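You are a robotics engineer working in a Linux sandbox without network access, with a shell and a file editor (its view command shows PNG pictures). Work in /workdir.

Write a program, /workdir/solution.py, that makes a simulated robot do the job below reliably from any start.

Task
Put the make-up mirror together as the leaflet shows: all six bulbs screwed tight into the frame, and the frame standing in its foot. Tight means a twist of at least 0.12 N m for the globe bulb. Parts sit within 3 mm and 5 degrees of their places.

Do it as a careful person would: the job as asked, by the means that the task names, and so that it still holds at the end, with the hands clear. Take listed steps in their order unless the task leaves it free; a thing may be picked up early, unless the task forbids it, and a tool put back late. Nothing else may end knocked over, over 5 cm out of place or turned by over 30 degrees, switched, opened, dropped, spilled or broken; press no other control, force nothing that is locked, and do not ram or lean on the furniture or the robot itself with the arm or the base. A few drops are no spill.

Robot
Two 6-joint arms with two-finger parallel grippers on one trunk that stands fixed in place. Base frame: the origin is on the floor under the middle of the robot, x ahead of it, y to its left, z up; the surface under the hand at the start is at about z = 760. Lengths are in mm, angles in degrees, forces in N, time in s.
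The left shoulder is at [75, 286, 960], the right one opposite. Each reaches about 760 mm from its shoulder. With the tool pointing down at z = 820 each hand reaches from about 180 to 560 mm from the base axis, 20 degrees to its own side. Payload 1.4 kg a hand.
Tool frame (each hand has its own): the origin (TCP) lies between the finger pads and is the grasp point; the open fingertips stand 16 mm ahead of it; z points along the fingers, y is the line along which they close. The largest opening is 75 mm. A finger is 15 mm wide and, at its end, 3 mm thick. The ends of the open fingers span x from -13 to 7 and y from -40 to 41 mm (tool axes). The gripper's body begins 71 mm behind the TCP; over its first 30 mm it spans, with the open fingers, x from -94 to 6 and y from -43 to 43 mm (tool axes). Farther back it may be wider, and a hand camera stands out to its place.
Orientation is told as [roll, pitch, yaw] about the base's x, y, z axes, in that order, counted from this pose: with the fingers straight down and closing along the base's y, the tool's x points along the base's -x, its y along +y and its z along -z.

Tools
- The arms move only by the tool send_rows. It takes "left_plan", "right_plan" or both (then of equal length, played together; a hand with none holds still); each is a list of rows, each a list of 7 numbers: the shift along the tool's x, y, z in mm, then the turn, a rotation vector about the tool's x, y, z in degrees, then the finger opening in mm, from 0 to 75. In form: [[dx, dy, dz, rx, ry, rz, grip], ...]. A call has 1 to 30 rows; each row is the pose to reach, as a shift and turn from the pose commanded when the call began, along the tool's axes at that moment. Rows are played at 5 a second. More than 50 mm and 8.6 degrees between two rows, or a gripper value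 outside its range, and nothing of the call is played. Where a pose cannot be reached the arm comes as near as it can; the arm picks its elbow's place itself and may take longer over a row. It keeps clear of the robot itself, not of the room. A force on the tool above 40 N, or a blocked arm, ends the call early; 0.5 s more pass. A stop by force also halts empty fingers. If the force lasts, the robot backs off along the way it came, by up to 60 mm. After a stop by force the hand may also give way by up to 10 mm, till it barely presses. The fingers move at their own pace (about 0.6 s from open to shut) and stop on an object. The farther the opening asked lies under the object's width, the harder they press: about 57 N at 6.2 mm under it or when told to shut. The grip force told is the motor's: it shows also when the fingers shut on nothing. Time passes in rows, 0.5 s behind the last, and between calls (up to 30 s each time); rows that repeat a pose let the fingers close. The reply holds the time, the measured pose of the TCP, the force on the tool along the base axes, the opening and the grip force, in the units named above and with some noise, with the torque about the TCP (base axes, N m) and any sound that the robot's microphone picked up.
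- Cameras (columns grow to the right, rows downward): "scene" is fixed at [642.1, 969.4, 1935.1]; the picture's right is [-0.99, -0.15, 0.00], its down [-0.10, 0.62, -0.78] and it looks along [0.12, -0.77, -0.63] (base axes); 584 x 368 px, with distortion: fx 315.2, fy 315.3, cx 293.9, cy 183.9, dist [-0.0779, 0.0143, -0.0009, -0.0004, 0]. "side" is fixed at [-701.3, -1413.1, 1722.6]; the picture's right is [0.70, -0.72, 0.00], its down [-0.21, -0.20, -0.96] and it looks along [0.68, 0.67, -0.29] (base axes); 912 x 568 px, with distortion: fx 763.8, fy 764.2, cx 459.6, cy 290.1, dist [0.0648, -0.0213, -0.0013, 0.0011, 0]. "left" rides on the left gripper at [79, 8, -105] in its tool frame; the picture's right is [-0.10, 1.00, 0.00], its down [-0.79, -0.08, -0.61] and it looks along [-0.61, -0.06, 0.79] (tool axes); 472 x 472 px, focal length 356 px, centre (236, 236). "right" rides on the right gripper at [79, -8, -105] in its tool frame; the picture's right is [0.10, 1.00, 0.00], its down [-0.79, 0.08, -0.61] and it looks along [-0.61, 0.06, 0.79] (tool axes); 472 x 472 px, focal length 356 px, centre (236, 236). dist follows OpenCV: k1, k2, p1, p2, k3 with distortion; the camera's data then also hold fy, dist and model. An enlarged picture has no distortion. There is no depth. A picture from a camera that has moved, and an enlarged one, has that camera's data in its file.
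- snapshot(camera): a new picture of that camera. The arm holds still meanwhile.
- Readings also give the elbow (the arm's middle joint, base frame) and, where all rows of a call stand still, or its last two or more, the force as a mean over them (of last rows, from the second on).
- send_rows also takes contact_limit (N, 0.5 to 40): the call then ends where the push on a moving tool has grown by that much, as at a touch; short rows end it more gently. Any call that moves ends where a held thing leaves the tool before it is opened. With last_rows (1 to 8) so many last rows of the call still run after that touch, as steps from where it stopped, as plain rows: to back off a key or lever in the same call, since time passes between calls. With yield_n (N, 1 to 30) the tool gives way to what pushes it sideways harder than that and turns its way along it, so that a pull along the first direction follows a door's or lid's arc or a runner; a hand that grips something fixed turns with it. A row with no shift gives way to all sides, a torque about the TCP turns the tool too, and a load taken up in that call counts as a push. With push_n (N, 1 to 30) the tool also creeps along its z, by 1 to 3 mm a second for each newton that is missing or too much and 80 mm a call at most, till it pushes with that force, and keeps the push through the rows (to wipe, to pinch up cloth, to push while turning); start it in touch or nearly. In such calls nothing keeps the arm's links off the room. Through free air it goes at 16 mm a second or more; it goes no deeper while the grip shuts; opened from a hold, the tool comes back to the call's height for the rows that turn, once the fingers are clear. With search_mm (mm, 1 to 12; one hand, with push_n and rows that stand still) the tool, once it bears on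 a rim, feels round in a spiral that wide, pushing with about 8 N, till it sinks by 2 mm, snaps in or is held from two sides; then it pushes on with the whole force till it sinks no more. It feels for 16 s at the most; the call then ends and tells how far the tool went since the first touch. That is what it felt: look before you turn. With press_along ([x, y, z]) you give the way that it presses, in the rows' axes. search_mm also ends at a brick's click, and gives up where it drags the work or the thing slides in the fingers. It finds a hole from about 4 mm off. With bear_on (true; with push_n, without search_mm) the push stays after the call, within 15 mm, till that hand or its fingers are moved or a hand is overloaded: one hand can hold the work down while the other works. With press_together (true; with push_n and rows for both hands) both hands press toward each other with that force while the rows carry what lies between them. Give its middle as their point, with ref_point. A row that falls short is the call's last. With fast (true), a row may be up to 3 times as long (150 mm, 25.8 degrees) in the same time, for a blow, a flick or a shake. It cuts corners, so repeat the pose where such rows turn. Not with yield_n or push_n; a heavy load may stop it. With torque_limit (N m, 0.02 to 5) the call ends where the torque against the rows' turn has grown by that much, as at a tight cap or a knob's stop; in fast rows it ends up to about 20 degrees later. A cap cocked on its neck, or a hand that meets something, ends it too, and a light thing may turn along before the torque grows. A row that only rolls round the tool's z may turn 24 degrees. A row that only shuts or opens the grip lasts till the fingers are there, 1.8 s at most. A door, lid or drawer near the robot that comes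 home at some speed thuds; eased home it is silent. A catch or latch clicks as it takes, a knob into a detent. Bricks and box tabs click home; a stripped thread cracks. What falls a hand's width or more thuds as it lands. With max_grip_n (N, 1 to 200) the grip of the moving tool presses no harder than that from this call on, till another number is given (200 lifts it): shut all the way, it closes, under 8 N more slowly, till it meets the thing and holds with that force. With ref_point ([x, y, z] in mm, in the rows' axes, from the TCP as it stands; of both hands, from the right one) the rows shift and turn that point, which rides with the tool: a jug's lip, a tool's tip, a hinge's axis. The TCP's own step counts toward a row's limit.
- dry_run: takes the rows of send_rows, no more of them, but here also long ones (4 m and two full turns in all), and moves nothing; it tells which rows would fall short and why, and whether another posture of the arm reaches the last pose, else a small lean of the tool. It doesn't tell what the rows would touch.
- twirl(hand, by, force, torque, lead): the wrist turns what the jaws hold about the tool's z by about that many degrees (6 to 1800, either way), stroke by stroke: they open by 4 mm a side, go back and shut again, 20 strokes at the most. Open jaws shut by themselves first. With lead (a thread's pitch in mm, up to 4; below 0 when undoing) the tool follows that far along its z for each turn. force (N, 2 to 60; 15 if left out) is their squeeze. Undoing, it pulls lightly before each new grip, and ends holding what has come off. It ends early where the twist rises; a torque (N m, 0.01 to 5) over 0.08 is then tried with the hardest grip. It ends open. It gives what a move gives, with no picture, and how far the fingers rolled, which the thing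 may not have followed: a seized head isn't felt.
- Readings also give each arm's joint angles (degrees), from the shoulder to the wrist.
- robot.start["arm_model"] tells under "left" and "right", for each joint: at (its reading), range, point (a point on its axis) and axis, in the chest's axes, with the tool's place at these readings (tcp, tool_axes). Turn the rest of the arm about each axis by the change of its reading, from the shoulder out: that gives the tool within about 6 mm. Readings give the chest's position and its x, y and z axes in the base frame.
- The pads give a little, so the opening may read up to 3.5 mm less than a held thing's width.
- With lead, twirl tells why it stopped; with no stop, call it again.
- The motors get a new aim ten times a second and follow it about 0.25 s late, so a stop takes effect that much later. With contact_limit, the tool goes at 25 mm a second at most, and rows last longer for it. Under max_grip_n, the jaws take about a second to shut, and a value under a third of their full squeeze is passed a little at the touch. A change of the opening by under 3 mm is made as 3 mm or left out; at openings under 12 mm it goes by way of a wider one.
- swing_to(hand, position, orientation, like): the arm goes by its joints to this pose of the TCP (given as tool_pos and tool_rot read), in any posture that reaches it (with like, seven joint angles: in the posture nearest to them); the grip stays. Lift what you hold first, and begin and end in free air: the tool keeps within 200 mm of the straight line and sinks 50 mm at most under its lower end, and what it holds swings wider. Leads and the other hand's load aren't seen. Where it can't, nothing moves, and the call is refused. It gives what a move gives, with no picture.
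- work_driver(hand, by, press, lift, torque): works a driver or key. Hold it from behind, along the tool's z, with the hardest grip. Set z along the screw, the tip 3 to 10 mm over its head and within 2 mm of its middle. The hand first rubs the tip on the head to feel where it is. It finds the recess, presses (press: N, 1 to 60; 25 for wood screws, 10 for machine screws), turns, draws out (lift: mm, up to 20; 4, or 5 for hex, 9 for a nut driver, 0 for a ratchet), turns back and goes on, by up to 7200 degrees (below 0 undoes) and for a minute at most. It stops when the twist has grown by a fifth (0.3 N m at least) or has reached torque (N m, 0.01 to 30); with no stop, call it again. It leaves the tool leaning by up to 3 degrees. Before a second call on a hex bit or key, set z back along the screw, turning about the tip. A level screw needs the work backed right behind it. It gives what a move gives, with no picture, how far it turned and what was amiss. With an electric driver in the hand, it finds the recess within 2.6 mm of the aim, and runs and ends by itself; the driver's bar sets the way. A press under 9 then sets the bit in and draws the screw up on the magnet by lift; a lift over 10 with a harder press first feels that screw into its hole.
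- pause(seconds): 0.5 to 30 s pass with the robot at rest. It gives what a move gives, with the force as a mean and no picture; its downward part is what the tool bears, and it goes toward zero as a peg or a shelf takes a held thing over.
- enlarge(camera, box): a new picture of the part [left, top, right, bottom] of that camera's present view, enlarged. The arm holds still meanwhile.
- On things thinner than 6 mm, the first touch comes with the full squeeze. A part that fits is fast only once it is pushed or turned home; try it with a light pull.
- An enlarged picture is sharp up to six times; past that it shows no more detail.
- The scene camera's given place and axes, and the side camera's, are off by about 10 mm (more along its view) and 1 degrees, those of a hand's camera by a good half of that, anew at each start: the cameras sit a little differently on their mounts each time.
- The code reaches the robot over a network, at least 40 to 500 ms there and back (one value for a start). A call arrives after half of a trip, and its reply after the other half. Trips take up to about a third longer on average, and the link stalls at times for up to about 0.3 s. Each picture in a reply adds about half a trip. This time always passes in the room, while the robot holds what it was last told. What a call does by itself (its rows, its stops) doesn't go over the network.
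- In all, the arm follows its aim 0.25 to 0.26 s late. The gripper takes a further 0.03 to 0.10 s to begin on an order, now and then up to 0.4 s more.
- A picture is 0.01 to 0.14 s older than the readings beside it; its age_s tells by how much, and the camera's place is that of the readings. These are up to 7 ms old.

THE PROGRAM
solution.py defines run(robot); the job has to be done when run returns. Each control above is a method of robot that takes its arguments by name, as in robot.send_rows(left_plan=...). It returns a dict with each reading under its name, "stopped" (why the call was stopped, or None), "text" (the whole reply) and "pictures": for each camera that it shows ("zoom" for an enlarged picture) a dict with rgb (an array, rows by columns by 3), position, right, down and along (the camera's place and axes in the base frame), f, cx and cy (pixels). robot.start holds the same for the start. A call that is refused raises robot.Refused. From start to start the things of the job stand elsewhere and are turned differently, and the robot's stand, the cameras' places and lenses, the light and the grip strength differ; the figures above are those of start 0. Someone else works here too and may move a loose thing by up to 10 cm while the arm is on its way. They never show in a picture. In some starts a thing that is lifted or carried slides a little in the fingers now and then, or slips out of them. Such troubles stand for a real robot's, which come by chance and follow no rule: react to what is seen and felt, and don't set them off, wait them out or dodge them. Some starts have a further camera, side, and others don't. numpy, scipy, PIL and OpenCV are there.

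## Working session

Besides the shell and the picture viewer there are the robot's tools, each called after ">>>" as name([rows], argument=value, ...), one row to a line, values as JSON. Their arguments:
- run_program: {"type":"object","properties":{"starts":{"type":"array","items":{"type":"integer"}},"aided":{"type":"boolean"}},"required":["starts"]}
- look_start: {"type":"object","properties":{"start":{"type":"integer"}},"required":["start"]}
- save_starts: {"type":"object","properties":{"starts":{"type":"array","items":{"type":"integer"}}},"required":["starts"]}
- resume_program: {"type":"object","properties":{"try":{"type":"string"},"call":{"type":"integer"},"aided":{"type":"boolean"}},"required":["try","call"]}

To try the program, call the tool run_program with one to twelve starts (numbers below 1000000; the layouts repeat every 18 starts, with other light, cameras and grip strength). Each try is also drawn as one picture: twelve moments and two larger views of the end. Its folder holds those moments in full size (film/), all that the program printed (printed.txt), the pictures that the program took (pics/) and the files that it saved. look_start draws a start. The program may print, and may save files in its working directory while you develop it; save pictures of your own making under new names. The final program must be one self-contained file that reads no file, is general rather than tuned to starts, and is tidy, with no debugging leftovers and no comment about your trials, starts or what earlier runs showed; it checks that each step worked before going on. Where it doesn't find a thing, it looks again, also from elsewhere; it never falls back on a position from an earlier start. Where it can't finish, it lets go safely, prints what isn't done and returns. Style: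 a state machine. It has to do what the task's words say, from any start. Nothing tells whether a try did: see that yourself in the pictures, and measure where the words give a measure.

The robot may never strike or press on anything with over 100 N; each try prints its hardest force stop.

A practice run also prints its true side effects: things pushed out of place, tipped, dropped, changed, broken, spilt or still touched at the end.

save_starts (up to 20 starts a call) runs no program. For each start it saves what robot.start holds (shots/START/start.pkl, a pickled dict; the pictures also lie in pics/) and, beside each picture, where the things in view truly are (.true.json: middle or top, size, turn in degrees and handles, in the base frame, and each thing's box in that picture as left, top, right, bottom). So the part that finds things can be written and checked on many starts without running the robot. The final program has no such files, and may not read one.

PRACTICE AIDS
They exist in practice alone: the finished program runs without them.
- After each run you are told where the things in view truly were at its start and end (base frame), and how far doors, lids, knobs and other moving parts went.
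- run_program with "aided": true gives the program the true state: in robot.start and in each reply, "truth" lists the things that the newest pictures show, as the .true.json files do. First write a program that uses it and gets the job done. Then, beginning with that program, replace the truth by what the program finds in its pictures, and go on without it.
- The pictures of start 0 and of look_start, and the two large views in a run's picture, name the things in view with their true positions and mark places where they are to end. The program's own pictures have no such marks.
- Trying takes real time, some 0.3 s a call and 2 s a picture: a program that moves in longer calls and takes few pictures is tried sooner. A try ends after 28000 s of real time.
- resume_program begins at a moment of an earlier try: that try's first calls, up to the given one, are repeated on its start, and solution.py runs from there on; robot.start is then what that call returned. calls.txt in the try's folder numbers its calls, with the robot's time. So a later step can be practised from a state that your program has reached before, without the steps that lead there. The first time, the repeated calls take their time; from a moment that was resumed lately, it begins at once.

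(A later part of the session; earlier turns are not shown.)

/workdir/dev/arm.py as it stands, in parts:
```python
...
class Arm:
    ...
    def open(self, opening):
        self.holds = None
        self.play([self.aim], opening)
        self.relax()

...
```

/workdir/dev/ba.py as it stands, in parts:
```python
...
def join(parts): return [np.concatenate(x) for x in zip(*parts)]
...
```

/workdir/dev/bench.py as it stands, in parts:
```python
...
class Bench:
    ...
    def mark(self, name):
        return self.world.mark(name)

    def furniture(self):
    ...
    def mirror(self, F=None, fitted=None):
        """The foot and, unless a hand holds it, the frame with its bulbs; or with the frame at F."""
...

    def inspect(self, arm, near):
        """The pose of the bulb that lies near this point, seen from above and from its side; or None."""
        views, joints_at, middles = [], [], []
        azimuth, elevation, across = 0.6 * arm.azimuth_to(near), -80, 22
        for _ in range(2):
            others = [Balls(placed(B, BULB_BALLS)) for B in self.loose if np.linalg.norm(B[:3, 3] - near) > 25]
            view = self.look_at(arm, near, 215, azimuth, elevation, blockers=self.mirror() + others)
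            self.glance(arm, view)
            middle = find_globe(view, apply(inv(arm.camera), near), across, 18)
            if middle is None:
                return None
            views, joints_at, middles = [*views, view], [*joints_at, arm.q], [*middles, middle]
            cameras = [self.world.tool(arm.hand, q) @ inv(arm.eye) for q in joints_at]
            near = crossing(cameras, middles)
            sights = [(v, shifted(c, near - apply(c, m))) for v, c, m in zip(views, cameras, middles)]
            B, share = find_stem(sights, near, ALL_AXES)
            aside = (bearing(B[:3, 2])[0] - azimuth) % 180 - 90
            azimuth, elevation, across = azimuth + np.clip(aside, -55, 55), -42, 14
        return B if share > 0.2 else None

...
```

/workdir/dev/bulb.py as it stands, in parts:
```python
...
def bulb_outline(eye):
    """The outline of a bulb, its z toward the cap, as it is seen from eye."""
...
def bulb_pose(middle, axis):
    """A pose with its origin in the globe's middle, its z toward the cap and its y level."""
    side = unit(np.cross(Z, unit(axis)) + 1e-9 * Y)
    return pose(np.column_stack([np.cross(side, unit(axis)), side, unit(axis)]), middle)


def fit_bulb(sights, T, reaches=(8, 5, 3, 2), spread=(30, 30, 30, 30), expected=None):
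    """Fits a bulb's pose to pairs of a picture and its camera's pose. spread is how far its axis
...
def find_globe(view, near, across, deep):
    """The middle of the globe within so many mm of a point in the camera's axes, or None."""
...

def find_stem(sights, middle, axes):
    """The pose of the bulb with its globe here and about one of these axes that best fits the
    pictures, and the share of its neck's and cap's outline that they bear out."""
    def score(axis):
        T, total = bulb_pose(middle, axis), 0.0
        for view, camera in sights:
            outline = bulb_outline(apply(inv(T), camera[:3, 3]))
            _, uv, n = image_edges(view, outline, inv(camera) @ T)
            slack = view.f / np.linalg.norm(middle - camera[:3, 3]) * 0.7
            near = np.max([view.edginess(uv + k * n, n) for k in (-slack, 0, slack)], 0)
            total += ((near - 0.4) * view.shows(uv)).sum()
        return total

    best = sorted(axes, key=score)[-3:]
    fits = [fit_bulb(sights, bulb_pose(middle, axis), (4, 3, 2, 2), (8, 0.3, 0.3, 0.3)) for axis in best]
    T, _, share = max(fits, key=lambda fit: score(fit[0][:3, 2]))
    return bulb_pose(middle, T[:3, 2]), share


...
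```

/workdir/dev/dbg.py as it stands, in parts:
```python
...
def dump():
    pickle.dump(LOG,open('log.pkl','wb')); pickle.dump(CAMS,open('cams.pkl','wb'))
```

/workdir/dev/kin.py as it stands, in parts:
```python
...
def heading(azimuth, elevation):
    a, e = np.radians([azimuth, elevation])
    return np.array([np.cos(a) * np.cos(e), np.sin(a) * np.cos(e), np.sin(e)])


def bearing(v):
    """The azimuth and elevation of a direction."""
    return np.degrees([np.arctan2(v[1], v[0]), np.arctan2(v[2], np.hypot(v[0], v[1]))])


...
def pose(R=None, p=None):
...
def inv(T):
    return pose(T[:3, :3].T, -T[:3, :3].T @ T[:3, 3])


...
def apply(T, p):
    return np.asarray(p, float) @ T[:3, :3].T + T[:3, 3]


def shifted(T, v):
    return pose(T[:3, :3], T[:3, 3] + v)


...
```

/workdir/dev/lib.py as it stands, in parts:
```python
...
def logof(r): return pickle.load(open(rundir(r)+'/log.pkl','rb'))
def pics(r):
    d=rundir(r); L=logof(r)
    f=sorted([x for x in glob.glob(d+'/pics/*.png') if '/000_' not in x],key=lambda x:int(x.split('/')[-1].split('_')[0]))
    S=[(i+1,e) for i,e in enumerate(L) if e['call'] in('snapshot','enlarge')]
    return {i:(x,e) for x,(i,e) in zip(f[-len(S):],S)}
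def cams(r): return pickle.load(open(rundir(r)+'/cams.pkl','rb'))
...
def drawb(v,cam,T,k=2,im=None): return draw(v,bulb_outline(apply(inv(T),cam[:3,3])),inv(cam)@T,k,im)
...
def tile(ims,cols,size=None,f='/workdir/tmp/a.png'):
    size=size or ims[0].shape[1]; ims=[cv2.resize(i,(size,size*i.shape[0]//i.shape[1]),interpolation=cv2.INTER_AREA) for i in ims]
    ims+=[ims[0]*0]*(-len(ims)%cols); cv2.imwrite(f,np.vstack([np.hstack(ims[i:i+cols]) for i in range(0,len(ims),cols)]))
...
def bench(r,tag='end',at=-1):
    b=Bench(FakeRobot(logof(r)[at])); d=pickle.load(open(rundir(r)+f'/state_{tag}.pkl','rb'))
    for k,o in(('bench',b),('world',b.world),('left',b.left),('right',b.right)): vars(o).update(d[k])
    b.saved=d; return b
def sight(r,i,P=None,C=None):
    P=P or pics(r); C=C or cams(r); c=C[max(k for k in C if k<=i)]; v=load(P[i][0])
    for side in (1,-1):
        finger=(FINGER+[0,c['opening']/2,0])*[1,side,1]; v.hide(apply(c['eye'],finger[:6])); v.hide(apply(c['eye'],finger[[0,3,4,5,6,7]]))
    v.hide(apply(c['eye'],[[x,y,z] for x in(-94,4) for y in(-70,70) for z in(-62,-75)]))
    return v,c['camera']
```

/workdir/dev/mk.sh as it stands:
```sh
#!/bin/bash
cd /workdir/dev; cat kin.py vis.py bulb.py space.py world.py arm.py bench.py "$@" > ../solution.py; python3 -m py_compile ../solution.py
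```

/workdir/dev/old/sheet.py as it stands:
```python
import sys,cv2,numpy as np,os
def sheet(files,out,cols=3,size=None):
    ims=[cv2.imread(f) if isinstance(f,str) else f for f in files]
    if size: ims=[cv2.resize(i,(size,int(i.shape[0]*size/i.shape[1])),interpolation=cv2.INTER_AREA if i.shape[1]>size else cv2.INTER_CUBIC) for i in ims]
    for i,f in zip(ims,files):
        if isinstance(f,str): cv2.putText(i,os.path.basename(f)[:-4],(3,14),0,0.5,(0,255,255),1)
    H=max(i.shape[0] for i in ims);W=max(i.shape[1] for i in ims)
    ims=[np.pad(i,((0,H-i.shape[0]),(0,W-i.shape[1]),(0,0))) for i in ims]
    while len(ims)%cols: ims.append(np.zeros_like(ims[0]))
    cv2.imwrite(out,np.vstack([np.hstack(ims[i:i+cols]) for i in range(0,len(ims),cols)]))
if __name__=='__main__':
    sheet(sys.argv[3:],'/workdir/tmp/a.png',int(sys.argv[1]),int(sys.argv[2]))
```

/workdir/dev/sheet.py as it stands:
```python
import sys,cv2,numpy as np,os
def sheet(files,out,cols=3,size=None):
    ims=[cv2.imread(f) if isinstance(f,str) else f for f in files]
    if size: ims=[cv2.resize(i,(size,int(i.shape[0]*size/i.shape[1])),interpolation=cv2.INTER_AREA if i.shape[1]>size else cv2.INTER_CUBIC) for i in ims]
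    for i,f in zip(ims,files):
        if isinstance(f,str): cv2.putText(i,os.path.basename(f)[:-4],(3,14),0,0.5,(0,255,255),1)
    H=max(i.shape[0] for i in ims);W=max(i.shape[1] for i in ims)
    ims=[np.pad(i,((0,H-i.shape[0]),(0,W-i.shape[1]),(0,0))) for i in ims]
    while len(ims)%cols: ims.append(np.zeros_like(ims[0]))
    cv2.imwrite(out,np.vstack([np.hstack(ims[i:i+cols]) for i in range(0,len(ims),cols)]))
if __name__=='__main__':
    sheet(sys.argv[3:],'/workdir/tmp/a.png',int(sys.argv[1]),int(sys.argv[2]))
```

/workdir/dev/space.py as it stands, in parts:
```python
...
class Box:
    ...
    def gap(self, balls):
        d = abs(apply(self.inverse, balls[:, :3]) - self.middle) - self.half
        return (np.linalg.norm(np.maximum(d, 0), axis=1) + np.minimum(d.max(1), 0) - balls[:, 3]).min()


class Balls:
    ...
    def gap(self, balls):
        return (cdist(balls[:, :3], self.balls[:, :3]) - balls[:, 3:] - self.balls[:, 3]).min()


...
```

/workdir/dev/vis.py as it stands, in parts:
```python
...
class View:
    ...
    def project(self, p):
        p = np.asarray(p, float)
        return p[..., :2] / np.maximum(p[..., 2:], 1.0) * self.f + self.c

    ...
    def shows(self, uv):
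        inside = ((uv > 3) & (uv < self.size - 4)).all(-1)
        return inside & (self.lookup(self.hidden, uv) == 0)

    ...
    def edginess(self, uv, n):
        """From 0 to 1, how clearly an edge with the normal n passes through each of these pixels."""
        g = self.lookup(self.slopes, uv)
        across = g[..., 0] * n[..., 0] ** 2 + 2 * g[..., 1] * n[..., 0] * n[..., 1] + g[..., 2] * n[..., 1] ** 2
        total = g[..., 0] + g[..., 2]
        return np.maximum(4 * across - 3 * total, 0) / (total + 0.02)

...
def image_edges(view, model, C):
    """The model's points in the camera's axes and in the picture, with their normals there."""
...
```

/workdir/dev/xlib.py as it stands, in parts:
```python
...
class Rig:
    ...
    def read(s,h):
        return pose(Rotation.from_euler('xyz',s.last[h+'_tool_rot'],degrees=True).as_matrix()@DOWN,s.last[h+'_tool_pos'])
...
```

>>> run_program(starts=[6,7,8,9,10,11,12,13,14,15,16,17], aided=true)

```text
start 6: the program ran to its end; ended at 115 s after 48 calls; force stops 0; side effects: none; picture: runs/026_start6/film.png
truly, at the start (base frame, mm): pink mirror frame middle [465.0, -258.0, 818.0], turned 180.0 degrees; globe bulb middle [333.0, 159.0, 780.0], turned -178.0 degrees; globe bulb middle [381.0, 96.0, 783.0], turned 31.0 degrees; globe bulb middle [392.0, 352.0, 786.0], turned -7.0 degrees; globe bulb middle [375.0, 255.0, 786.0], turned 25.0 degrees; globe bulb middle [501.0, 89.0, 786.0], turned 111.0 degrees; globe bulb middle [417.0, -39.0, 786.0], turned 137.0 degrees; mirror kit board middle [465.0, -20.0, 782.0], turned -90.0 degrees; pink mirror foot middle [525.0, -20.0, 785.0], turned -90.0 degrees; mirror kit leaflet middle [693.0, -20.0, 893.0], turned -90.0 degrees
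truly, at the end (base frame, mm): pink mirror frame middle [465.0, -258.0, 818.0], turned 180.0 degrees; globe bulb middle [333.0, 159.0, 780.0], turned -178.0 degrees; globe bulb middle [381.0, 96.0, 783.0], turned 31.0 degrees; globe bulb middle [392.0, 352.0, 786.0], turned -7.0 degrees; globe bulb middle [375.0, 255.0, 786.0], turned 25.0 degrees; globe bulb middle [501.0, 89.0, 786.0], turned 111.0 degrees; globe bulb middle [417.0, -39.0, 786.0], turned 137.0 degrees; mirror kit board middle [465.0, -20.0, 782.0], turned -90.0 degrees; pink mirror foot middle [525.0, -20.0, 785.0], turned -90.0 degrees; mirror kit leaflet middle [693.0, -20.0, 893.0], turned -90.0 degrees; eye pencil middle [819.0, -118.0, 835.0], turned -89.0 degrees; slim lipstick cap middle [836.0, -43.0, 828.0], turned 170.0 degrees; lipstick cap middle [837.0, -19.0, 816.0], turned 172.0 degrees; lipstick cap middle [838.0, 6.0, 806.0], turned 174.0 degrees
6 bulbs 6 inspected
KEEP end call 48

start 7: the program ran to its end; ended at 100 s after 48 calls; force stops 0; side effects: none; picture: runs/026_start7/film.png
truly, at the start (base frame, mm): pink mirror frame middle [415.0, -208.0, 818.0], turned 180.0 degrees; globe bulb middle [323.0, 241.0, 783.0], turned -63.0 degrees; globe bulb middle [310.0, 90.0, 783.0], turned -162.0 degrees; globe bulb middle [311.0, 336.0, 786.0], turned 112.0 degrees; globe bulb middle [495.0, 402.0, 786.0], turned -141.0 degrees; globe bulb middle [385.0, 403.0, 786.0], turned 118.0 degrees; globe bulb middle [384.0, 2.0, 786.0], turned -60.0 degrees; mirror kit board middle [415.0, 30.0, 782.0], turned -90.0 degrees; pink mirror foot middle [475.0, 30.0, 785.0], turned -90.0 degrees; mirror kit leaflet middle [643.0, 30.0, 893.0], turned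 -90.0 degrees
truly, at the end (base frame, mm): pink mirror frame middle [415.0, -208.0, 818.0], turned 180.0 degrees; globe bulb middle [323.0, 241.0, 783.0], turned -63.0 degrees; globe bulb middle [310.0, 90.0, 783.0], turned -162.0 degrees; globe bulb middle [311.0, 336.0, 786.0], turned 112.0 degrees; globe bulb middle [495.0, 402.0, 786.0], turned -141.0 degrees; globe bulb middle [385.0, 403.0, 786.0], turned 118.0 degrees; globe bulb middle [384.0, 2.0, 786.0], turned -60.0 degrees; mirror kit board middle [415.0, 30.0, 782.0], turned -90.0 degrees; pink mirror foot middle [475.0, 30.0, 785.0], turned -90.0 degrees; mirror kit leaflet middle [643.0, 30.0, 893.0], turned -90.0 degrees; slim lipstick cap middle [786.0, 7.0, 828.0], turned 170.0 degrees; lipstick cap middle [787.0, 31.0, 816.0], turned 172.0 degrees; lipstick cap middle [788.0, 56.0, 806.0], turned 174.0 degrees
6 bulbs 6 inspected
KEEP end call 48

start 8: the program ran to its end; ended at 102 s after 52 calls; force stops 0; side effects: none; picture: runs/026_start8/film.png
truly, at the start (base frame, mm): pink mirror frame middle [415.0, -308.0, 818.0], turned 180.0 degrees; globe bulb middle [282.0, 199.0, 780.0], turned -170.0 degrees; globe bulb middle [363.0, 37.0, 783.0], turned -8.0 degrees; globe bulb middle [355.0, -28.0, 786.0], turned 176.0 degrees; globe bulb middle [328.0, 128.0, 785.0], turned 9.0 degrees; globe bulb middle [459.0, 319.0, 786.0], turned 29.0 degrees; globe bulb middle [293.0, -99.0, 785.0], turned -60.0 degrees; mirror kit board middle [415.0, -70.0, 782.0], turned -90.0 degrees; pink mirror foot middle [475.0, -70.0, 785.0], turned -90.0 degrees; mirror kit leaflet middle [643.0, -70.0, 893.0], turned -90.0 degrees
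truly, at the end (base frame, mm): pink mirror frame middle [415.0, -308.0, 818.0], turned 180.0 degrees; globe bulb middle [282.0, 199.0, 780.0], turned -170.0 degrees; globe bulb middle [363.0, 37.0, 783.0], turned -8.0 degrees; globe bulb middle [355.0, -28.0, 786.0], turned 176.0 degrees; globe bulb middle [328.0, 128.0, 785.0], turned 9.0 degrees; globe bulb middle [459.0, 319.0, 786.0], turned 29.0 degrees; globe bulb middle [293.0, -99.0, 785.0], turned -60.0 degrees; mirror kit board middle [415.0, -70.0, 782.0], turned -90.0 degrees; pink mirror foot middle [475.0, -70.0, 785.0], turned -90.0 degrees; mirror kit leaflet middle [643.0, -70.0, 893.0], turned -90.0 degrees
6 bulbs 7 inspected
KEEP end call 52

start 9: the program ran to its end; ended at 112 s after 48 calls; force stops 0; side effects: none; picture: runs/026_start9/film.png
truly, at the start (base frame, mm): pink mirror frame middle [415.0, -258.0, 818.0], turned 180.0 degrees; globe bulb middle [491.0, 96.0, 783.0], turned 50.0 degrees; globe bulb middle [312.0, 133.0, 783.0], turned -84.0 degrees; globe bulb middle [466.0, 340.0, 786.0], turned -136.0 degrees; globe bulb middle [312.0, -26.0, 785.0], turned -61.0 degrees; globe bulb middle [326.0, 307.0, 783.0], turned 62.0 degrees; globe bulb middle [344.0, 71.0, 786.0], turned 170.0 degrees; mirror kit board middle [415.0, -20.0, 782.0], turned -90.0 degrees; pink mirror foot middle [475.0, -20.0, 785.0], turned -90.0 degrees; mirror kit leaflet middle [643.0, -20.0, 893.0], turned -90.0 degrees
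truly, at the end (base frame, mm): pink mirror frame middle [415.0, -258.0, 818.0], turned 180.0 degrees; globe bulb middle [491.0, 96.0, 783.0], turned 50.0 degrees; globe bulb middle [312.0, 133.0, 783.0], turned -84.0 degrees; globe bulb middle [466.0, 340.0, 786.0], turned -136.0 degrees; globe bulb middle [312.0, -26.0, 785.0], turned -61.0 degrees; globe bulb middle [326.0, 307.0, 783.0], turned 62.0 degrees; globe bulb middle [344.0, 71.0, 786.0], turned 170.0 degrees; mirror kit board middle [415.0, -20.0, 782.0], turned -90.0 degrees; pink mirror foot middle [475.0, -20.0, 785.0], turned -90.0 degrees; mirror kit leaflet middle [643.0, -20.0, 893.0], turned -90.0 degrees
  obs #32 left foot share 0.94 n 98 d 5.3 REJECTED off [ 2.12 -4.21  1.17 -0.8   1.62 -1.78] res [-0.8   1.62 -1.78]
  obs #34 left tray share 0.84 n 54 d 4.3 off [ 0.14 -2.81  0.06  4.22  2.84 -6.27] res [ 3.24  0.62 -4.61]
6 bulbs 6 inspected
KEEP end call 48

start 10: the program ran to its end; ended at 123 s after 58 calls; force stops 0; side effects: none; picture: runs/026_start10/film.png
truly, at the start (base frame, mm): pink mirror frame middle [565.0, -258.0, 818.0], turned -180.0 degrees; globe bulb middle [631.0, 322.0, 783.0], turned -30.0 degrees; globe bulb middle [519.0, 362.0, 783.0], turned 111.0 degrees; globe bulb middle [452.0, 229.0, 783.0], turned 9.0 degrees; globe bulb middle [469.0, -94.0, 786.0], turned -114.0 degrees; globe bulb middle [422.0, 84.0, 774.0], turned -121.0 degrees; globe bulb middle [481.0, 282.0, 786.0], turned -15.0 degrees
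truly, at the end (base frame, mm): pink mirror frame middle [565.0, -258.0, 818.0], turned -180.0 degrees; globe bulb middle [631.0, 322.0, 783.0], turned -30.0 degrees; globe bulb middle [519.0, 362.0, 783.0], turned 111.0 degrees; globe bulb middle [452.0, 229.0, 783.0], turned 9.0 degrees; globe bulb middle [469.0, -94.0, 786.0], turned -114.0 degrees; globe bulb middle [422.0, 84.0, 774.0], turned -121.0 degrees; globe bulb middle [481.0, 282.0, 786.0], turned -15.0 degrees; mirror kit board middle [565.0, -20.0, 782.0], turned -90.0 degrees; pink mirror foot middle [625.0, -20.0, 785.0], turned -90.0 degrees; mirror kit leaflet middle [793.0, -20.0, 893.0], turned -90.0 degrees
  obs #52 left tray share 0.77 n 114 d 4.6 off [ 0.44 -0.57  2.02  4.95  3.67 -1.47] res [ 3.27  1.59 -1.63]
6 bulbs 9 inspected
KEEP end call 58

start 11: the program ran to its end; ended at 101 s after 48 calls; force stops 0; side effects: none; picture: runs/026_start11/film.png
truly, at the start (base frame, mm): pink mirror frame middle [415.0, -208.0, 818.0], turned -180.0 degrees; globe bulb middle [525.0, 333.0, 783.0], turned 24.0 degrees; globe bulb middle [498.0, 395.0, 783.0], turned -99.0 degrees; globe bulb middle [408.0, 398.0, 785.0], turned -84.0 degrees; globe bulb middle [299.0, 353.0, 785.0], turned -98.0 degrees; globe bulb middle [331.0, 168.0, 785.0], turned 10.0 degrees; globe bulb middle [362.0, 72.0, 786.0], turned 133.0 degrees; mirror kit board middle [415.0, 30.0, 782.0], turned -90.0 degrees; pink mirror foot middle [475.0, 30.0, 785.0], turned -90.0 degrees; mirror kit leaflet middle [643.0, 30.0, 893.0], turned -90.0 degrees
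truly, at the end (base frame, mm): pink mirror frame middle [415.0, -208.0, 818.0], turned -180.0 degrees; globe bulb middle [525.0, 333.0, 783.0], turned 24.0 degrees; globe bulb middle [498.0, 395.0, 783.0], turned -99.0 degrees; globe bulb middle [408.0, 398.0, 785.0], turned -84.0 degrees; globe bulb middle [299.0, 353.0, 785.0], turned -98.0 degrees; globe bulb middle [331.0, 168.0, 785.0], turned 10.0 degrees; globe bulb middle [362.0, 72.0, 786.0], turned 133.0 degrees; mirror kit board middle [415.0, 30.0, 782.0], turned -90.0 degrees; pink mirror foot middle [475.0, 30.0, 785.0], turned -90.0 degrees; mirror kit leaflet middle [643.0, 30.0, 893.0], turned -90.0 degrees
  obs #38 left tray share 0.85 n 171 d 4.9 off [-0.3  -1.17 -0.1   5.63  2.48 -1.62] res [ 2.05  0.73 -1.19]
6 bulbs 6 inspected
KEEP end call 48

start 12: the program ran to its end; ended at 92 s after 48 calls; force stops 0; side effects: none; picture: runs/026_start12/film.png
truly, at the start (base frame, mm): pink mirror frame middle [415.0, -257.0, 818.0], turned 180.0 degrees; globe bulb middle [362.0, 70.0, 783.0], turned -7.0 degrees; globe bulb middle [316.0, 270.0, 783.0], turned 87.0 degrees; globe bulb middle [380.0, -14.0, 786.0], turned 138.0 degrees; globe bulb middle [365.0, -77.0, 786.0], turned 48.0 degrees; globe bulb middle [430.0, 94.0, 789.0], turned -68.0 degrees; globe bulb middle [460.0, 364.0, 786.0], turned 135.0 degrees; mirror kit board middle [415.0, -20.0, 782.0], turned -90.0 degrees; pink mirror foot middle [475.0, -20.0, 785.0], turned -90.0 degrees; mirror kit leaflet middle [643.0, -20.0, 893.0], turned -90.0 degrees
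truly, at the end (base frame, mm): pink mirror frame middle [415.0, -257.0, 818.0], turned 180.0 degrees; globe bulb middle [362.0, 70.0, 783.0], turned -7.0 degrees; globe bulb middle [316.0, 270.0, 783.0], turned 87.0 degrees; globe bulb middle [380.0, -14.0, 786.0], turned 138.0 degrees; globe bulb middle [365.0, -77.0, 786.0], turned 48.0 degrees; globe bulb middle [430.0, 94.0, 789.0], turned -68.0 degrees; globe bulb middle [460.0, 364.0, 786.0], turned 135.0 degrees; mirror kit board middle [415.0, -20.0, 782.0], turned -90.0 degrees; pink mirror foot middle [475.0, -20.0, 785.0], turned -90.0 degrees; mirror kit leaflet middle [643.0, -20.0, 893.0], turned -90.0 degrees
  obs #26 left foot share 0.71 n 39 d 10.9 REJECTED off [ 1.2   0.55  1.91 -9.02 -6.8  17.  ] res [-9.02 -6.8  17.  ]
6 bulbs 6 inspected
KEEP end call 48

start 13: the program ran to its end; ended at 89 s after 48 calls; force stops 0; side effects: none; picture: runs/026_start13/film.png
truly, at the start (base frame, mm): pink mirror frame middle [515.0, -208.0, 818.0], turned 180.0 degrees; globe bulb middle [504.0, 7.0, 783.0], turned 37.0 degrees; globe bulb middle [482.0, 380.0, 783.0], turned 2.0 degrees; globe bulb middle [393.0, 88.0, 786.0], turned 93.0 degrees; globe bulb middle [430.0, 285.0, 786.0], turned -16.0 degrees; globe bulb middle [427.0, 194.0, 783.0], turned -76.0 degrees; globe bulb middle [482.0, 87.0, 785.0], turned 64.0 degrees; mirror kit board middle [515.0, 30.0, 782.0], turned -90.0 degrees; pink mirror foot middle [575.0, 30.0, 785.0], turned -90.0 degrees
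truly, at the end (base frame, mm): pink mirror frame middle [515.0, -208.0, 818.0], turned 180.0 degrees; globe bulb middle [504.0, 7.0, 783.0], turned 37.0 degrees; globe bulb middle [482.0, 380.0, 783.0], turned 2.0 degrees; globe bulb middle [393.0, 88.0, 786.0], turned 93.0 degrees; globe bulb middle [430.0, 285.0, 786.0], turned -16.0 degrees; globe bulb middle [427.0, 194.0, 783.0], turned -76.0 degrees; globe bulb middle [482.0, 87.0, 785.0], turned 64.0 degrees; mirror kit board middle [515.0, 30.0, 782.0], turned -90.0 degrees; pink mirror foot middle [575.0, 30.0, 785.0], turned -90.0 degrees; mirror kit leaflet middle [743.0, 30.0, 893.0], turned -90.0 degrees
6 bulbs 6 inspected
KEEP end call 48

start 14: the program ran to its end; ended at 113 s after 58 calls; force stops 0; side effects: none; picture: runs/026_start14/film.png
truly, at the start (base frame, mm): pink mirror frame middle [515.0, -208.0, 818.0], turned 180.0 degrees; globe bulb middle [502.0, 63.0, 783.0], turned 27.0 degrees; globe bulb middle [408.0, 159.0, 783.0], turned -13.0 degrees; globe bulb middle [417.0, 303.0, 786.0], turned -81.0 degrees; globe bulb middle [507.0, 379.0, 783.0], turned 58.0 degrees; globe bulb middle [405.0, -20.0, 786.0], turned -90.0 degrees; globe bulb middle [481.0, 140.0, 786.0], turned 106.0 degrees; mirror kit board middle [515.0, 30.0, 782.0], turned -90.0 degrees; pink mirror foot middle [575.0, 30.0, 785.0], turned -90.0 degrees
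truly, at the end (base frame, mm): pink mirror frame middle [515.0, -208.0, 818.0], turned 180.0 degrees; globe bulb middle [502.0, 63.0, 783.0], turned 27.0 degrees; globe bulb middle [408.0, 159.0, 783.0], turned -13.0 degrees; globe bulb middle [417.0, 303.0, 786.0], turned -81.0 degrees; globe bulb middle [507.0, 379.0, 783.0], turned 58.0 degrees; globe bulb middle [405.0, -20.0, 786.0], turned -90.0 degrees; globe bulb middle [429.0, 81.0, 793.0], turned 36.0 degrees; mirror kit board middle [515.0, 30.0, 782.0], turned -90.0 degrees; pink mirror foot middle [575.0, 30.0, 785.0], turned -90.0 degrees; mirror kit leaflet middle [743.0, 30.0, 893.0], turned -90.0 degrees
6 bulbs 8 inspected
KEEP end call 58

start 15: the program ran to its end; ended at 92 s after 48 calls; force stops 0; side effects: none; picture: runs/026_start15/film.png
truly, at the start (base frame, mm): pink mirror frame middle [515.0, -258.0, 818.0], turned 180.0 degrees; globe bulb middle [413.0, 79.0, 783.0], turned 107.0 degrees; globe bulb middle [421.0, -21.0, 783.0], turned 65.0 degrees; globe bulb middle [481.0, 140.0, 800.0], turned -171.0 degrees; globe bulb middle [484.0, -53.0, 785.0], turned 53.0 degrees; globe bulb middle [421.0, 334.0, 786.0], turned 88.0 degrees; globe bulb middle [431.0, 196.0, 786.0], turned -11.0 degrees; mirror kit board middle [515.0, -20.0, 782.0], turned -90.0 degrees; pink mirror foot middle [575.0, -20.0, 785.0], turned -90.0 degrees
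truly, at the end (base frame, mm): pink mirror frame middle [515.0, -258.0, 818.0], turned 180.0 degrees; globe bulb middle [413.0, 79.0, 783.0], turned 107.0 degrees; globe bulb middle [421.0, -21.0, 783.0], turned 65.0 degrees; globe bulb middle [481.0, 140.0, 800.0], turned -171.0 degrees; globe bulb middle [484.0, -53.0, 785.0], turned 53.0 degrees; globe bulb middle [421.0, 334.0, 786.0], turned 88.0 degrees; globe bulb middle [431.0, 196.0, 786.0], turned -11.0 degrees; mirror kit board middle [515.0, -20.0, 782.0], turned -90.0 degrees; pink mirror foot middle [575.0, -20.0, 785.0], turned -90.0 degrees; mirror kit leaflet middle [743.0, -20.0, 893.0], turned -90.0 degrees
  obs #28 left tray share 0.78 n 70 d 4.1 off [ 0.42 -2.33  0.7   0.75 -3.77 -6.43] res [ 2.74 -0.91 -4.27]
6 bulbs 6 inspected
KEEP end call 48

start 16: the program ran to its end; ended at 105 s after 54 calls; force stops 0; side effects: none; picture: runs/026_start16/film.png
truly, at the start (base frame, mm): pink mirror frame middle [465.0, -308.0, 818.0], turned 180.0 degrees; globe bulb middle [469.0, 313.0, 783.0], turned 117.0 degrees; globe bulb middle [565.0, 258.0, 783.0], turned 27.0 degrees; globe bulb middle [374.0, 97.0, 784.0], turned 51.0 degrees; globe bulb middle [420.0, 42.0, 788.0], turned -115.0 degrees; globe bulb middle [377.0, 223.0, 786.0], turned -52.0 degrees; globe bulb middle [408.0, -98.0, 786.0], turned -29.0 degrees; mirror kit board middle [465.0, -70.0, 782.0], turned -90.0 degrees; pink mirror foot middle [525.0, -70.0, 785.0], turned -90.0 degrees; mirror kit leaflet middle [693.0, -70.0, 893.0], turned -90.0 degrees
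truly, at the end (base frame, mm): pink mirror frame middle [465.0, -308.0, 818.0], turned 180.0 degrees; globe bulb middle [469.0, 313.0, 783.0], turned 117.0 degrees; globe bulb middle [565.0, 258.0, 783.0], turned 27.0 degrees; globe bulb middle [374.0, 97.0, 784.0], turned 51.0 degrees; globe bulb middle [420.0, 42.0, 788.0], turned -115.0 degrees; globe bulb middle [377.0, 223.0, 786.0], turned -52.0 degrees; globe bulb middle [408.0, -98.0, 786.0], turned -29.0 degrees; mirror kit board middle [465.0, -70.0, 782.0], turned -90.0 degrees; pink mirror foot middle [525.0, -70.0, 785.0], turned -90.0 degrees; mirror kit leaflet middle [693.0, -70.0, 893.0], turned -90.0 degrees; side hook middle [824.0, 425.0, 815.0], turned 108.0 degrees; lipstick cap middle [838.0, -44.0, 806.0], turned 174.0 degrees; plastic tube middle [915.0, 436.0, 813.0], turned 106.0 degrees; lipstick cap middle [837.0, -69.0, 816.0], turned 172.0 degrees; plastic tube middle [906.0, 456.0, 802.0], turned 107.0 degrees; lipstick cap middle [862.0, -47.0, 808.0], turned 169.0 degrees
6 bulbs 8 inspected
KEEP end call 54

start 17: the program ran to its end; ended at 110 s after 50 calls; force stops 0; side effects: none; picture: runs/026_start17/film.png
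truly, at the start (base frame, mm): pink mirror frame middle [365.0, -158.0, 818.0], turned 180.0 degrees; globe bulb middle [336.0, 422.0, 783.0], turned -9.0 degrees; globe bulb middle [462.0, 253.0, 783.0], turned -16.0 degrees; globe bulb middle [275.0, 104.0, 785.0], turned -1.0 degrees; globe bulb middle [258.0, 38.0, 786.0], turned -25.0 degrees; globe bulb middle [327.0, 48.0, 785.0], turned 4.0 degrees; globe bulb middle [333.0, 104.0, 785.0], turned 0.0 degrees; mirror kit board middle [365.0, 80.0, 782.0], turned -90.0 degrees; pink mirror foot middle [425.0, 80.0, 785.0], turned -90.0 degrees; mirror kit leaflet middle [593.0, 80.0, 893.0], turned -90.0 degrees
truly, at the end (base frame, mm): pink mirror frame middle [365.0, -158.0, 818.0], turned 180.0 degrees; globe bulb middle [336.0, 422.0, 783.0], turned -9.0 degrees; globe bulb middle [462.0, 253.0, 783.0], turned -16.0 degrees; globe bulb middle [275.0, 104.0, 785.0], turned -1.0 degrees; globe bulb middle [258.0, 38.0, 786.0], turned -25.0 degrees; globe bulb middle [327.0, 48.0, 785.0], turned 4.0 degrees; globe bulb middle [333.0, 104.0, 785.0], turned 0.0 degrees; mirror kit board middle [365.0, 80.0, 782.0], turned -90.0 degrees; pink mirror foot middle [425.0, 80.0, 785.0], turned -90.0 degrees; mirror kit leaflet middle [593.0, 80.0, 893.0], turned -90.0 degrees
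  obs #34 left foot share 0.98 n 200 d 4.1 off [-0.01 -0.15  0.19  4.15  2.16 -0.52] res [ 1.38  0.4  -0.28]
6 bulbs 6 inspected
KEEP end call 50
```

```bash
cd /workdir/dev
cat > t8.py <<'P'
from lib import *
ims=[]
for s in range(18):
    r=f'{25 if s<6 else 26}_{s}'; b=bench(r); L=logof(r); P=pics(r); C=cams(r)
    T={tuple(t['centre']):t for e in L for t in e['truth'] if 'bulb' in t['name']}
    ft=[t for e in L for t in e['truth'] if 'foot' in t['name']][0]['centre']
    fix=pose(None,(ft[0],ft[1],769))@inv(b.mark('foot')); out=[]
    for B in b.loose:
        Bt=fix@B; m=apply(Bt,(0,0,8.5)); k=min(T,key=lambda k:np.linalg.norm(m[:2]-k[:2]))
        az,el=bearing(Bt[:3,2]); out.append(f'{Bt[2,3]:.0f} {az:.0f}/{el:.0f} e{np.linalg.norm(m[:2]-k[:2]):.0f},{m[2]-k[2]:.0f}')
    print(s,len(b.saved['I']),' | '.join(out))
P
python3 t8.py
```

```text
0 6 787 -97/-19 e4,1 | 785 -52/1 e4,0 | 786 46/-21 e3,1 | 785 17/-43 e10,-3 | 785 -174/-0 e1,-1 | 785 176/1 e2,-0
1 6 786 -153/-20 e2,-0 | 784 -167/18 e2,-3 | 786 162/-20 e2,-0 | 786 -118/-18 e2,0 | 786 76/-0 e2,-0 | 787 -167/-1 e2,1
2 7 785 40/1 e2,0 | 785 92/-20 e1,-0 | 786 -129/-19 e3,0 | 785 133/-0 e2,-0 | 787 21/0 e2,1 | 787 -148/0 e2,1
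3 7 784 171/-22 e4,-1 | 786 8/0 e3,0 | 785 135/-0 e3,-1 | 786 58/-19 e2,0 | 786 7/0 e2,-0 | 787 -176/1 e3,1
4 6 785 11/1 e3,1 | 787 96/-19 e3,2 | 786 -35/-19 e2,-0 | 788 -91/-20 e1,2 | 786 -114/0 e2,-0 | 786 -14/1 e2,-0
5 6 786 -98/-19 e1,1 | 785 167/-0 e0,-1 | 785 -95/-21 e2,-1 | 787 -118/-20 e1,2 | 787 156/-1 e3,1 | 785 -130/2 e2,-0
6 6 787 115/-0 e0,0 | 785 -178/-39 e1,-0 | 786 83/0 e2,0 | 787 21/0 e2,1 | 786 70/-18 e2,0 | 786 -133/0 e2,-0
7 6 787 -102/-19 e3,1 | 787 23/0 e3,1 | 787 28/0 e2,1 | 788 129/-0 e3,2 | 786 -138/-19 e1,0 | 786 30/1 e1,0
8 7 786 119/0 e3,-0 | 786 -174/-21 e3,3 | 787 -81/1 e3,2 | 787 31/-19 e3,1 | 786 85/-0 e2,0 | 786 -149/-0 e3,1
9 6 787 142/-20 e5,1 | 785 -124/-19 e4,-0 | 785 134/0 e4,-1 | 787 90/-19 e2,2 | 786 -151/0 e3,1 | 785 81/1 e1,-0
10 9 786 48/-19 e3,1 | 787 -103/-1 e2,1 | 785 9/-19 e3,-0 | 786 149/-19 e1,1 | 779 -83/-19 e4,2 | 787 156/-1 e2,1
11 6 785 -8/0 e3,0 | 786 6/1 e5,1 | 788 -137/-19 e6,3 | 787 -64/-20 e4,1 | 786 99/1 e3,1 | 786 42/-2 e3,0
12 6 786 126/-19 e4,0 | 786 45/0 e3,-0 | 787 73/20 e3,1 | 785 -133/0 e1,-0 | 788 -43/3 e2,2 | 786 -45/-19 e2,0
13 6 786 -116/-19 e2,1 | 786 -105/0 e2,-0 | 787 41/-18 e2,1 | 786 96/-68 e6,-6 | 786 77/-18 e2,0 | 785 -178/1 e1,-1
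14 8 786 -171/-1 e1,-0 | 787 -25/-20 e3,1 | 786 66/-19 e2,0 | 785 25/-19 e1,-1 | 784 -89/-69 e5,-17 | 786 -0/1 e2,0
15 6 785 -100/-0 e2,-1 | 809 -14/-45 e6,3 | 785 -2/1 e1,-1 | 786 142/-2 e1,0 | 786 105/-17 e1,0 | 785 146/-19 e1,-1
16 8 786 38/1 e1,1 | 788 109/18 e3,2 | 786 6/-13 e2,0 | 784 156/-19 e0,-1 | 784 121/-21 e3,-2 | 786 61/0 e2,0
17 6 786 -48/-19 e3,0 | 783 -58/-67 e5,-8 | 787 89/-0 e2,2 | 786 -91/1 e2,1 | 788 94/-0 e3,3 | 787 64/-0 e2,1
```

```bash
cd /workdir/dev; cat > t9.py <<'P'
from lib import *
ims=[]
for s,k in eval(sys.argv[1]):
    r=f'{25 if s<6 else 26}_{s}'; b=bench(r); P=pics(r); C=cams(r); B=b.loose[k]
    n=[i for i,_,x in b.saved['I'] if x is not None and np.allclose(x,B)][0]
    for i in(n-2,n):
        v,cam=sight(r,i,P,C); m=find_globe(v,apply(inv(cam),B[:3,3]),12,15); cam=shifted(cam,B[:3,3]-apply(cam,m))
        im=drawb(v,cam,B,3); u=(v.project(m)*3).astype(int); im=np.pad(im,((250,250),(250,250),(0,0)))[u[1]:u[1]+500,u[0]:u[0]+500].copy()
        cv2.putText(im,f'{s}:{k} {bearing(B[:3,2]).round()}',(5,25),0,.9,(0,255,255),2); ims.append(im)
tile(ims,4,380)
P
python3 t9.py '[(0,3),(6,1),(13,3),(14,4),(15,1),(17,1),(16,2),(12,4)]'
```

```text
(no output)
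```

View /workdir/tmp/a.png

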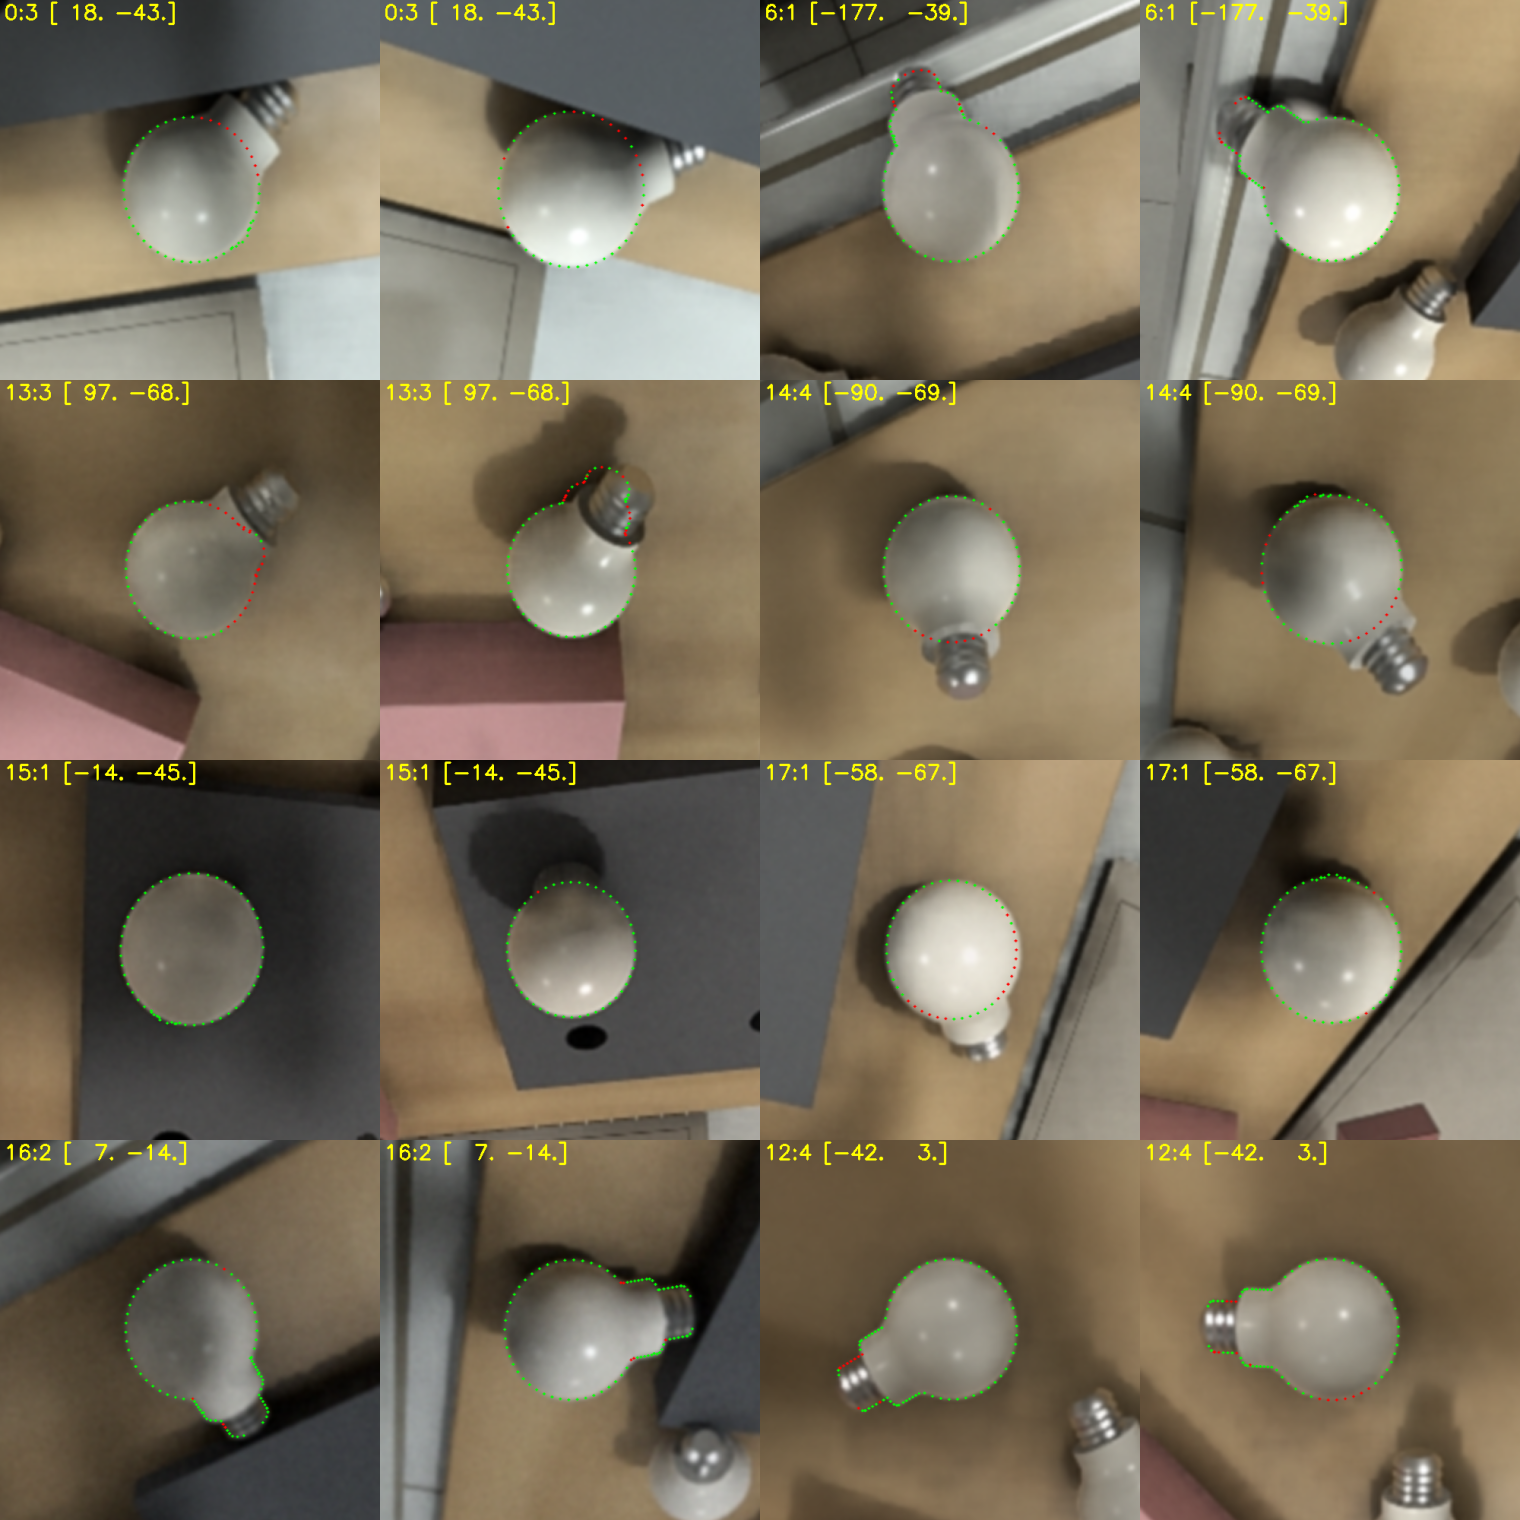

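```bash
cd /workdir/dev; python3 - <<'P'
s=open('bulb.py').read()
a=s.index('def find_stem(')
s=s[:a]+'''def stem_score(sights, T, slack):
    """How well a bulb's outline meets edges, allowing its axis to be so many degrees off."""
    total = 0.0
    for view, camera in sights:
        outline = bulb_outline(apply(inv(T), camera[:3, 3]))
        P, uv, n = image_edges(view, outline, inv(camera) @ T)
        reach = view.f / P[:, 2:] * (0.5 + np.radians(slack) * outline.front[:, 2:] * (outline.front[:, 2:] > 15))
        near = np.max([view.edginess(uv + k * reach * n, n) for k in (-1, -0.5, 0, 0.5, 1)], 0)
        total += ((near - 0.45) * view.shows(uv)).sum()
    return total


def find_stem(sights, middle, axes):
    """The pose of the bulb with its globe here and about one of these axes that fits the pictures best."""
    rough = sorted((bulb_pose(middle, axis) for axis in axes), key=lambda T: stem_score(sights, T, 4))[-6:]
    fits = [fit_bulb(sights, T, (5, 3, 2, 2), (6, 0.3, 0.3, 0.3))[0] for T in rough]
    return bulb_pose(middle, max(fits, key=lambda T: stem_score(sights, T, 0))[:3, 2])


ALL_AXES = np.array([heading(azimuth, elevation) for elevation in (-38, -19, 0, 18, 36, 54, 72, 89)
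                     for azimuth in np.arange(0, 360, 8 / np.cos(np.radians(elevation)))])
'''
open('bulb.py','w').write(s)
s=open('bench.py').read()
s=s.replace("B, share = find_stem(sights, near, ALL_AXES)","B = find_stem(sights, near, self.possible_axes(near))")
s=s.replace("return B if share > 0.2 else None","return B")
s=s.replace('''    def inspect(self''','''    def possible_axes(self, middle):
        """The ways in which a bulb with its globe here can point without reaching into the furniture."""
        solids = self.furniture() + self.mirror()
        axes = [axis for axis in ALL_AXES if min(solid.gap(np.array([[*middle + 29 * axis, 6]])) for solid in solids) > -4]
        in_tray = (abs(apply(inv(self.mark('tray')), middle)[:2]) < (50, 80)).all()
        return axes + [-Z] if in_tray or not axes else axes

    def inspect(self''')
open('bench.py','w').write(s)
P
cat > t10.py <<'P'
from lib import *
ims=[]
for s in range(18):
    r=f'{25 if s<6 else 26}_{s}'; b=bench(r); L=logof(r); P=pics(r); C=cams(r)
    T={tuple(t['centre']):t for e in L for t in e['truth'] if 'bulb' in t['name']}
    ft=[t for e in L for t in e['truth'] if 'foot' in t['name']][0]['centre']
    fix=pose(None,(ft[0],ft[1],769))@inv(b.mark('foot')); out=[]; new=[]; t0=time.time()
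    for B in b.loose:
        n=[i for i,_,x in b.saved['I'] if x is not None and np.allclose(x,B)][0]; S=[]
        for i in(n-2,n):
            v,cam=sight(r,i,P,C); m=find_globe(v,apply(inv(cam),B[:3,3]),12,15); S.append((v,shifted(cam,B[:3,3]-apply(cam,m))))
        ax=b.possible_axes(B[:3,3]); B1=find_stem(S[:1],B[:3,3],ax); B2=find_stem(S,B[:3,3],ax); new.append(B2)
        m=apply(fix@B2,(0,0,8.5)); k=min(T,key=lambda k:np.linalg.norm(m[:2]-k[:2]))
        f=lambda B:'%d/%d'%tuple(bearing(B[:3,2]).round()); ang=lambda A,B:np.degrees(np.arccos(min(1,A[:3,2]@B[:3,2])))
        if ang(B,B2)>3 or ang(B1,B2)>12 or np.linalg.norm(m-k)>5: out.append(f'{len(new)-1}: {f(B)} one {f(B1)} two {f(B2)} e{np.linalg.norm(m[:2]-k[:2]):.0f},{m[2]-k[2]:.0f}')
    print(s,f'{time.time()-t0:.1f}s',' | '.join(out)); pickle.dump(new,open(f'/workdir/tmp/loose{s}.pkl','wb'))
P
python3 t10.py
```

```text
0 7.9s 3: 18/-43 one 127/-21 two -171/56 e3,9 | 4: -174/0 one -170/-19 two -173/0 e1,-1 | 5: 177/1 one 176/19 two 177/1 e2,-0
1 7.4s 2: 162/-20 one 159/-1 two 163/-25 e1,-1
2 8.5s 
3 10.2s 0: 171/-21 one 171/-19 two 172/-26 e4,-2
4 7.1s 3: -90/-20 one -100/0 two -89/-21 e1,2 | 4: -113/1 one -117/15 two -112/0 e2,-0
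5 7.5s 1: 167/0 one 168/-17 two 168/-2 e1,-1 | 2: -95/-21 one -138/39 two -96/-22 e2,-1 | 4: 156/-1 one 154/-15 two 156/-1 e3,1 | 5: -130/2 one -134/18 two -129/1 e2,-0
6 7.7s 0: 116/0 one 119/17 two 117/0 e0,0 | 3: 22/0 one 34/50 two 22/0 e2,1
7 7.1s 0: -102/-19 one -122/57 two -102/-19 e3,1
8 7.3s 0: 119/0 one 121/21 two 118/0 e3,-1 | 1: -174/-21 one -172/-36 two -172/-37 e2,1
9 7.9s 0: 142/-20 one 142/-17 two 142/-19 e5,1 | 2: 134/0 one 131/-22 two 134/1 e4,-1 | 4: -152/1 one -155/20 two -152/1 e3,1
10 8.5s 1: -103/-1 one -98/-21 two -103/0 e2,1 | 3: 149/-19 one 149/-2 two 149/-19 e1,1 | 4: -83/-19 one -88/-13 two -88/-15 e4,2
11 8.3s 2: -136/-19 one -135/-21 two -137/-19 e6,3 | 5: 43/-2 one 47/16 two 43/-1 e3,0
12 8.9s 1: 46/0 one 164/53 two 45/-2 e3,-0
13 8.2s 0: -116/-18 one -142/51 two -115/-18 e2,1 | 1: -105/1 one -100/-14 two -105/0 e2,-0 | 3: 97/-68 one -127/74 two 154/-1 e2,1
14 9.3s 0: -170/0 one -169/-19 two -170/0 e1,-0 | 2: 66/-19 one 101/60 two 66/-19 e2,0 | 4: -90/-69 one -13/54 two -13/55 e1,-2
15 7.7s 0: -100/0 one -97/-21 two -100/0 e2,-1 | 1: -14/-45 one 110/72 two -170/57 e5,16 | 3: 142/-2 one 138/-20 two 141/-4 e1,-0 | 5: 146/-19 one 147/-4 two 146/-19 e1,-1
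16 8.1s 0: 39/0 one 41/18 two 38/-1 e1,0 | 3: 156/-19 one 159/-1 two 156/-19 e0,-1
17 7.1s 1: -58/-67 one 136/57 two 122/57 e13,7 | 2: 90/0 one 91/1 two 90/-6 e2,1 | 5: 65/0 one 65/-21 two 65/-1 e2,1
```

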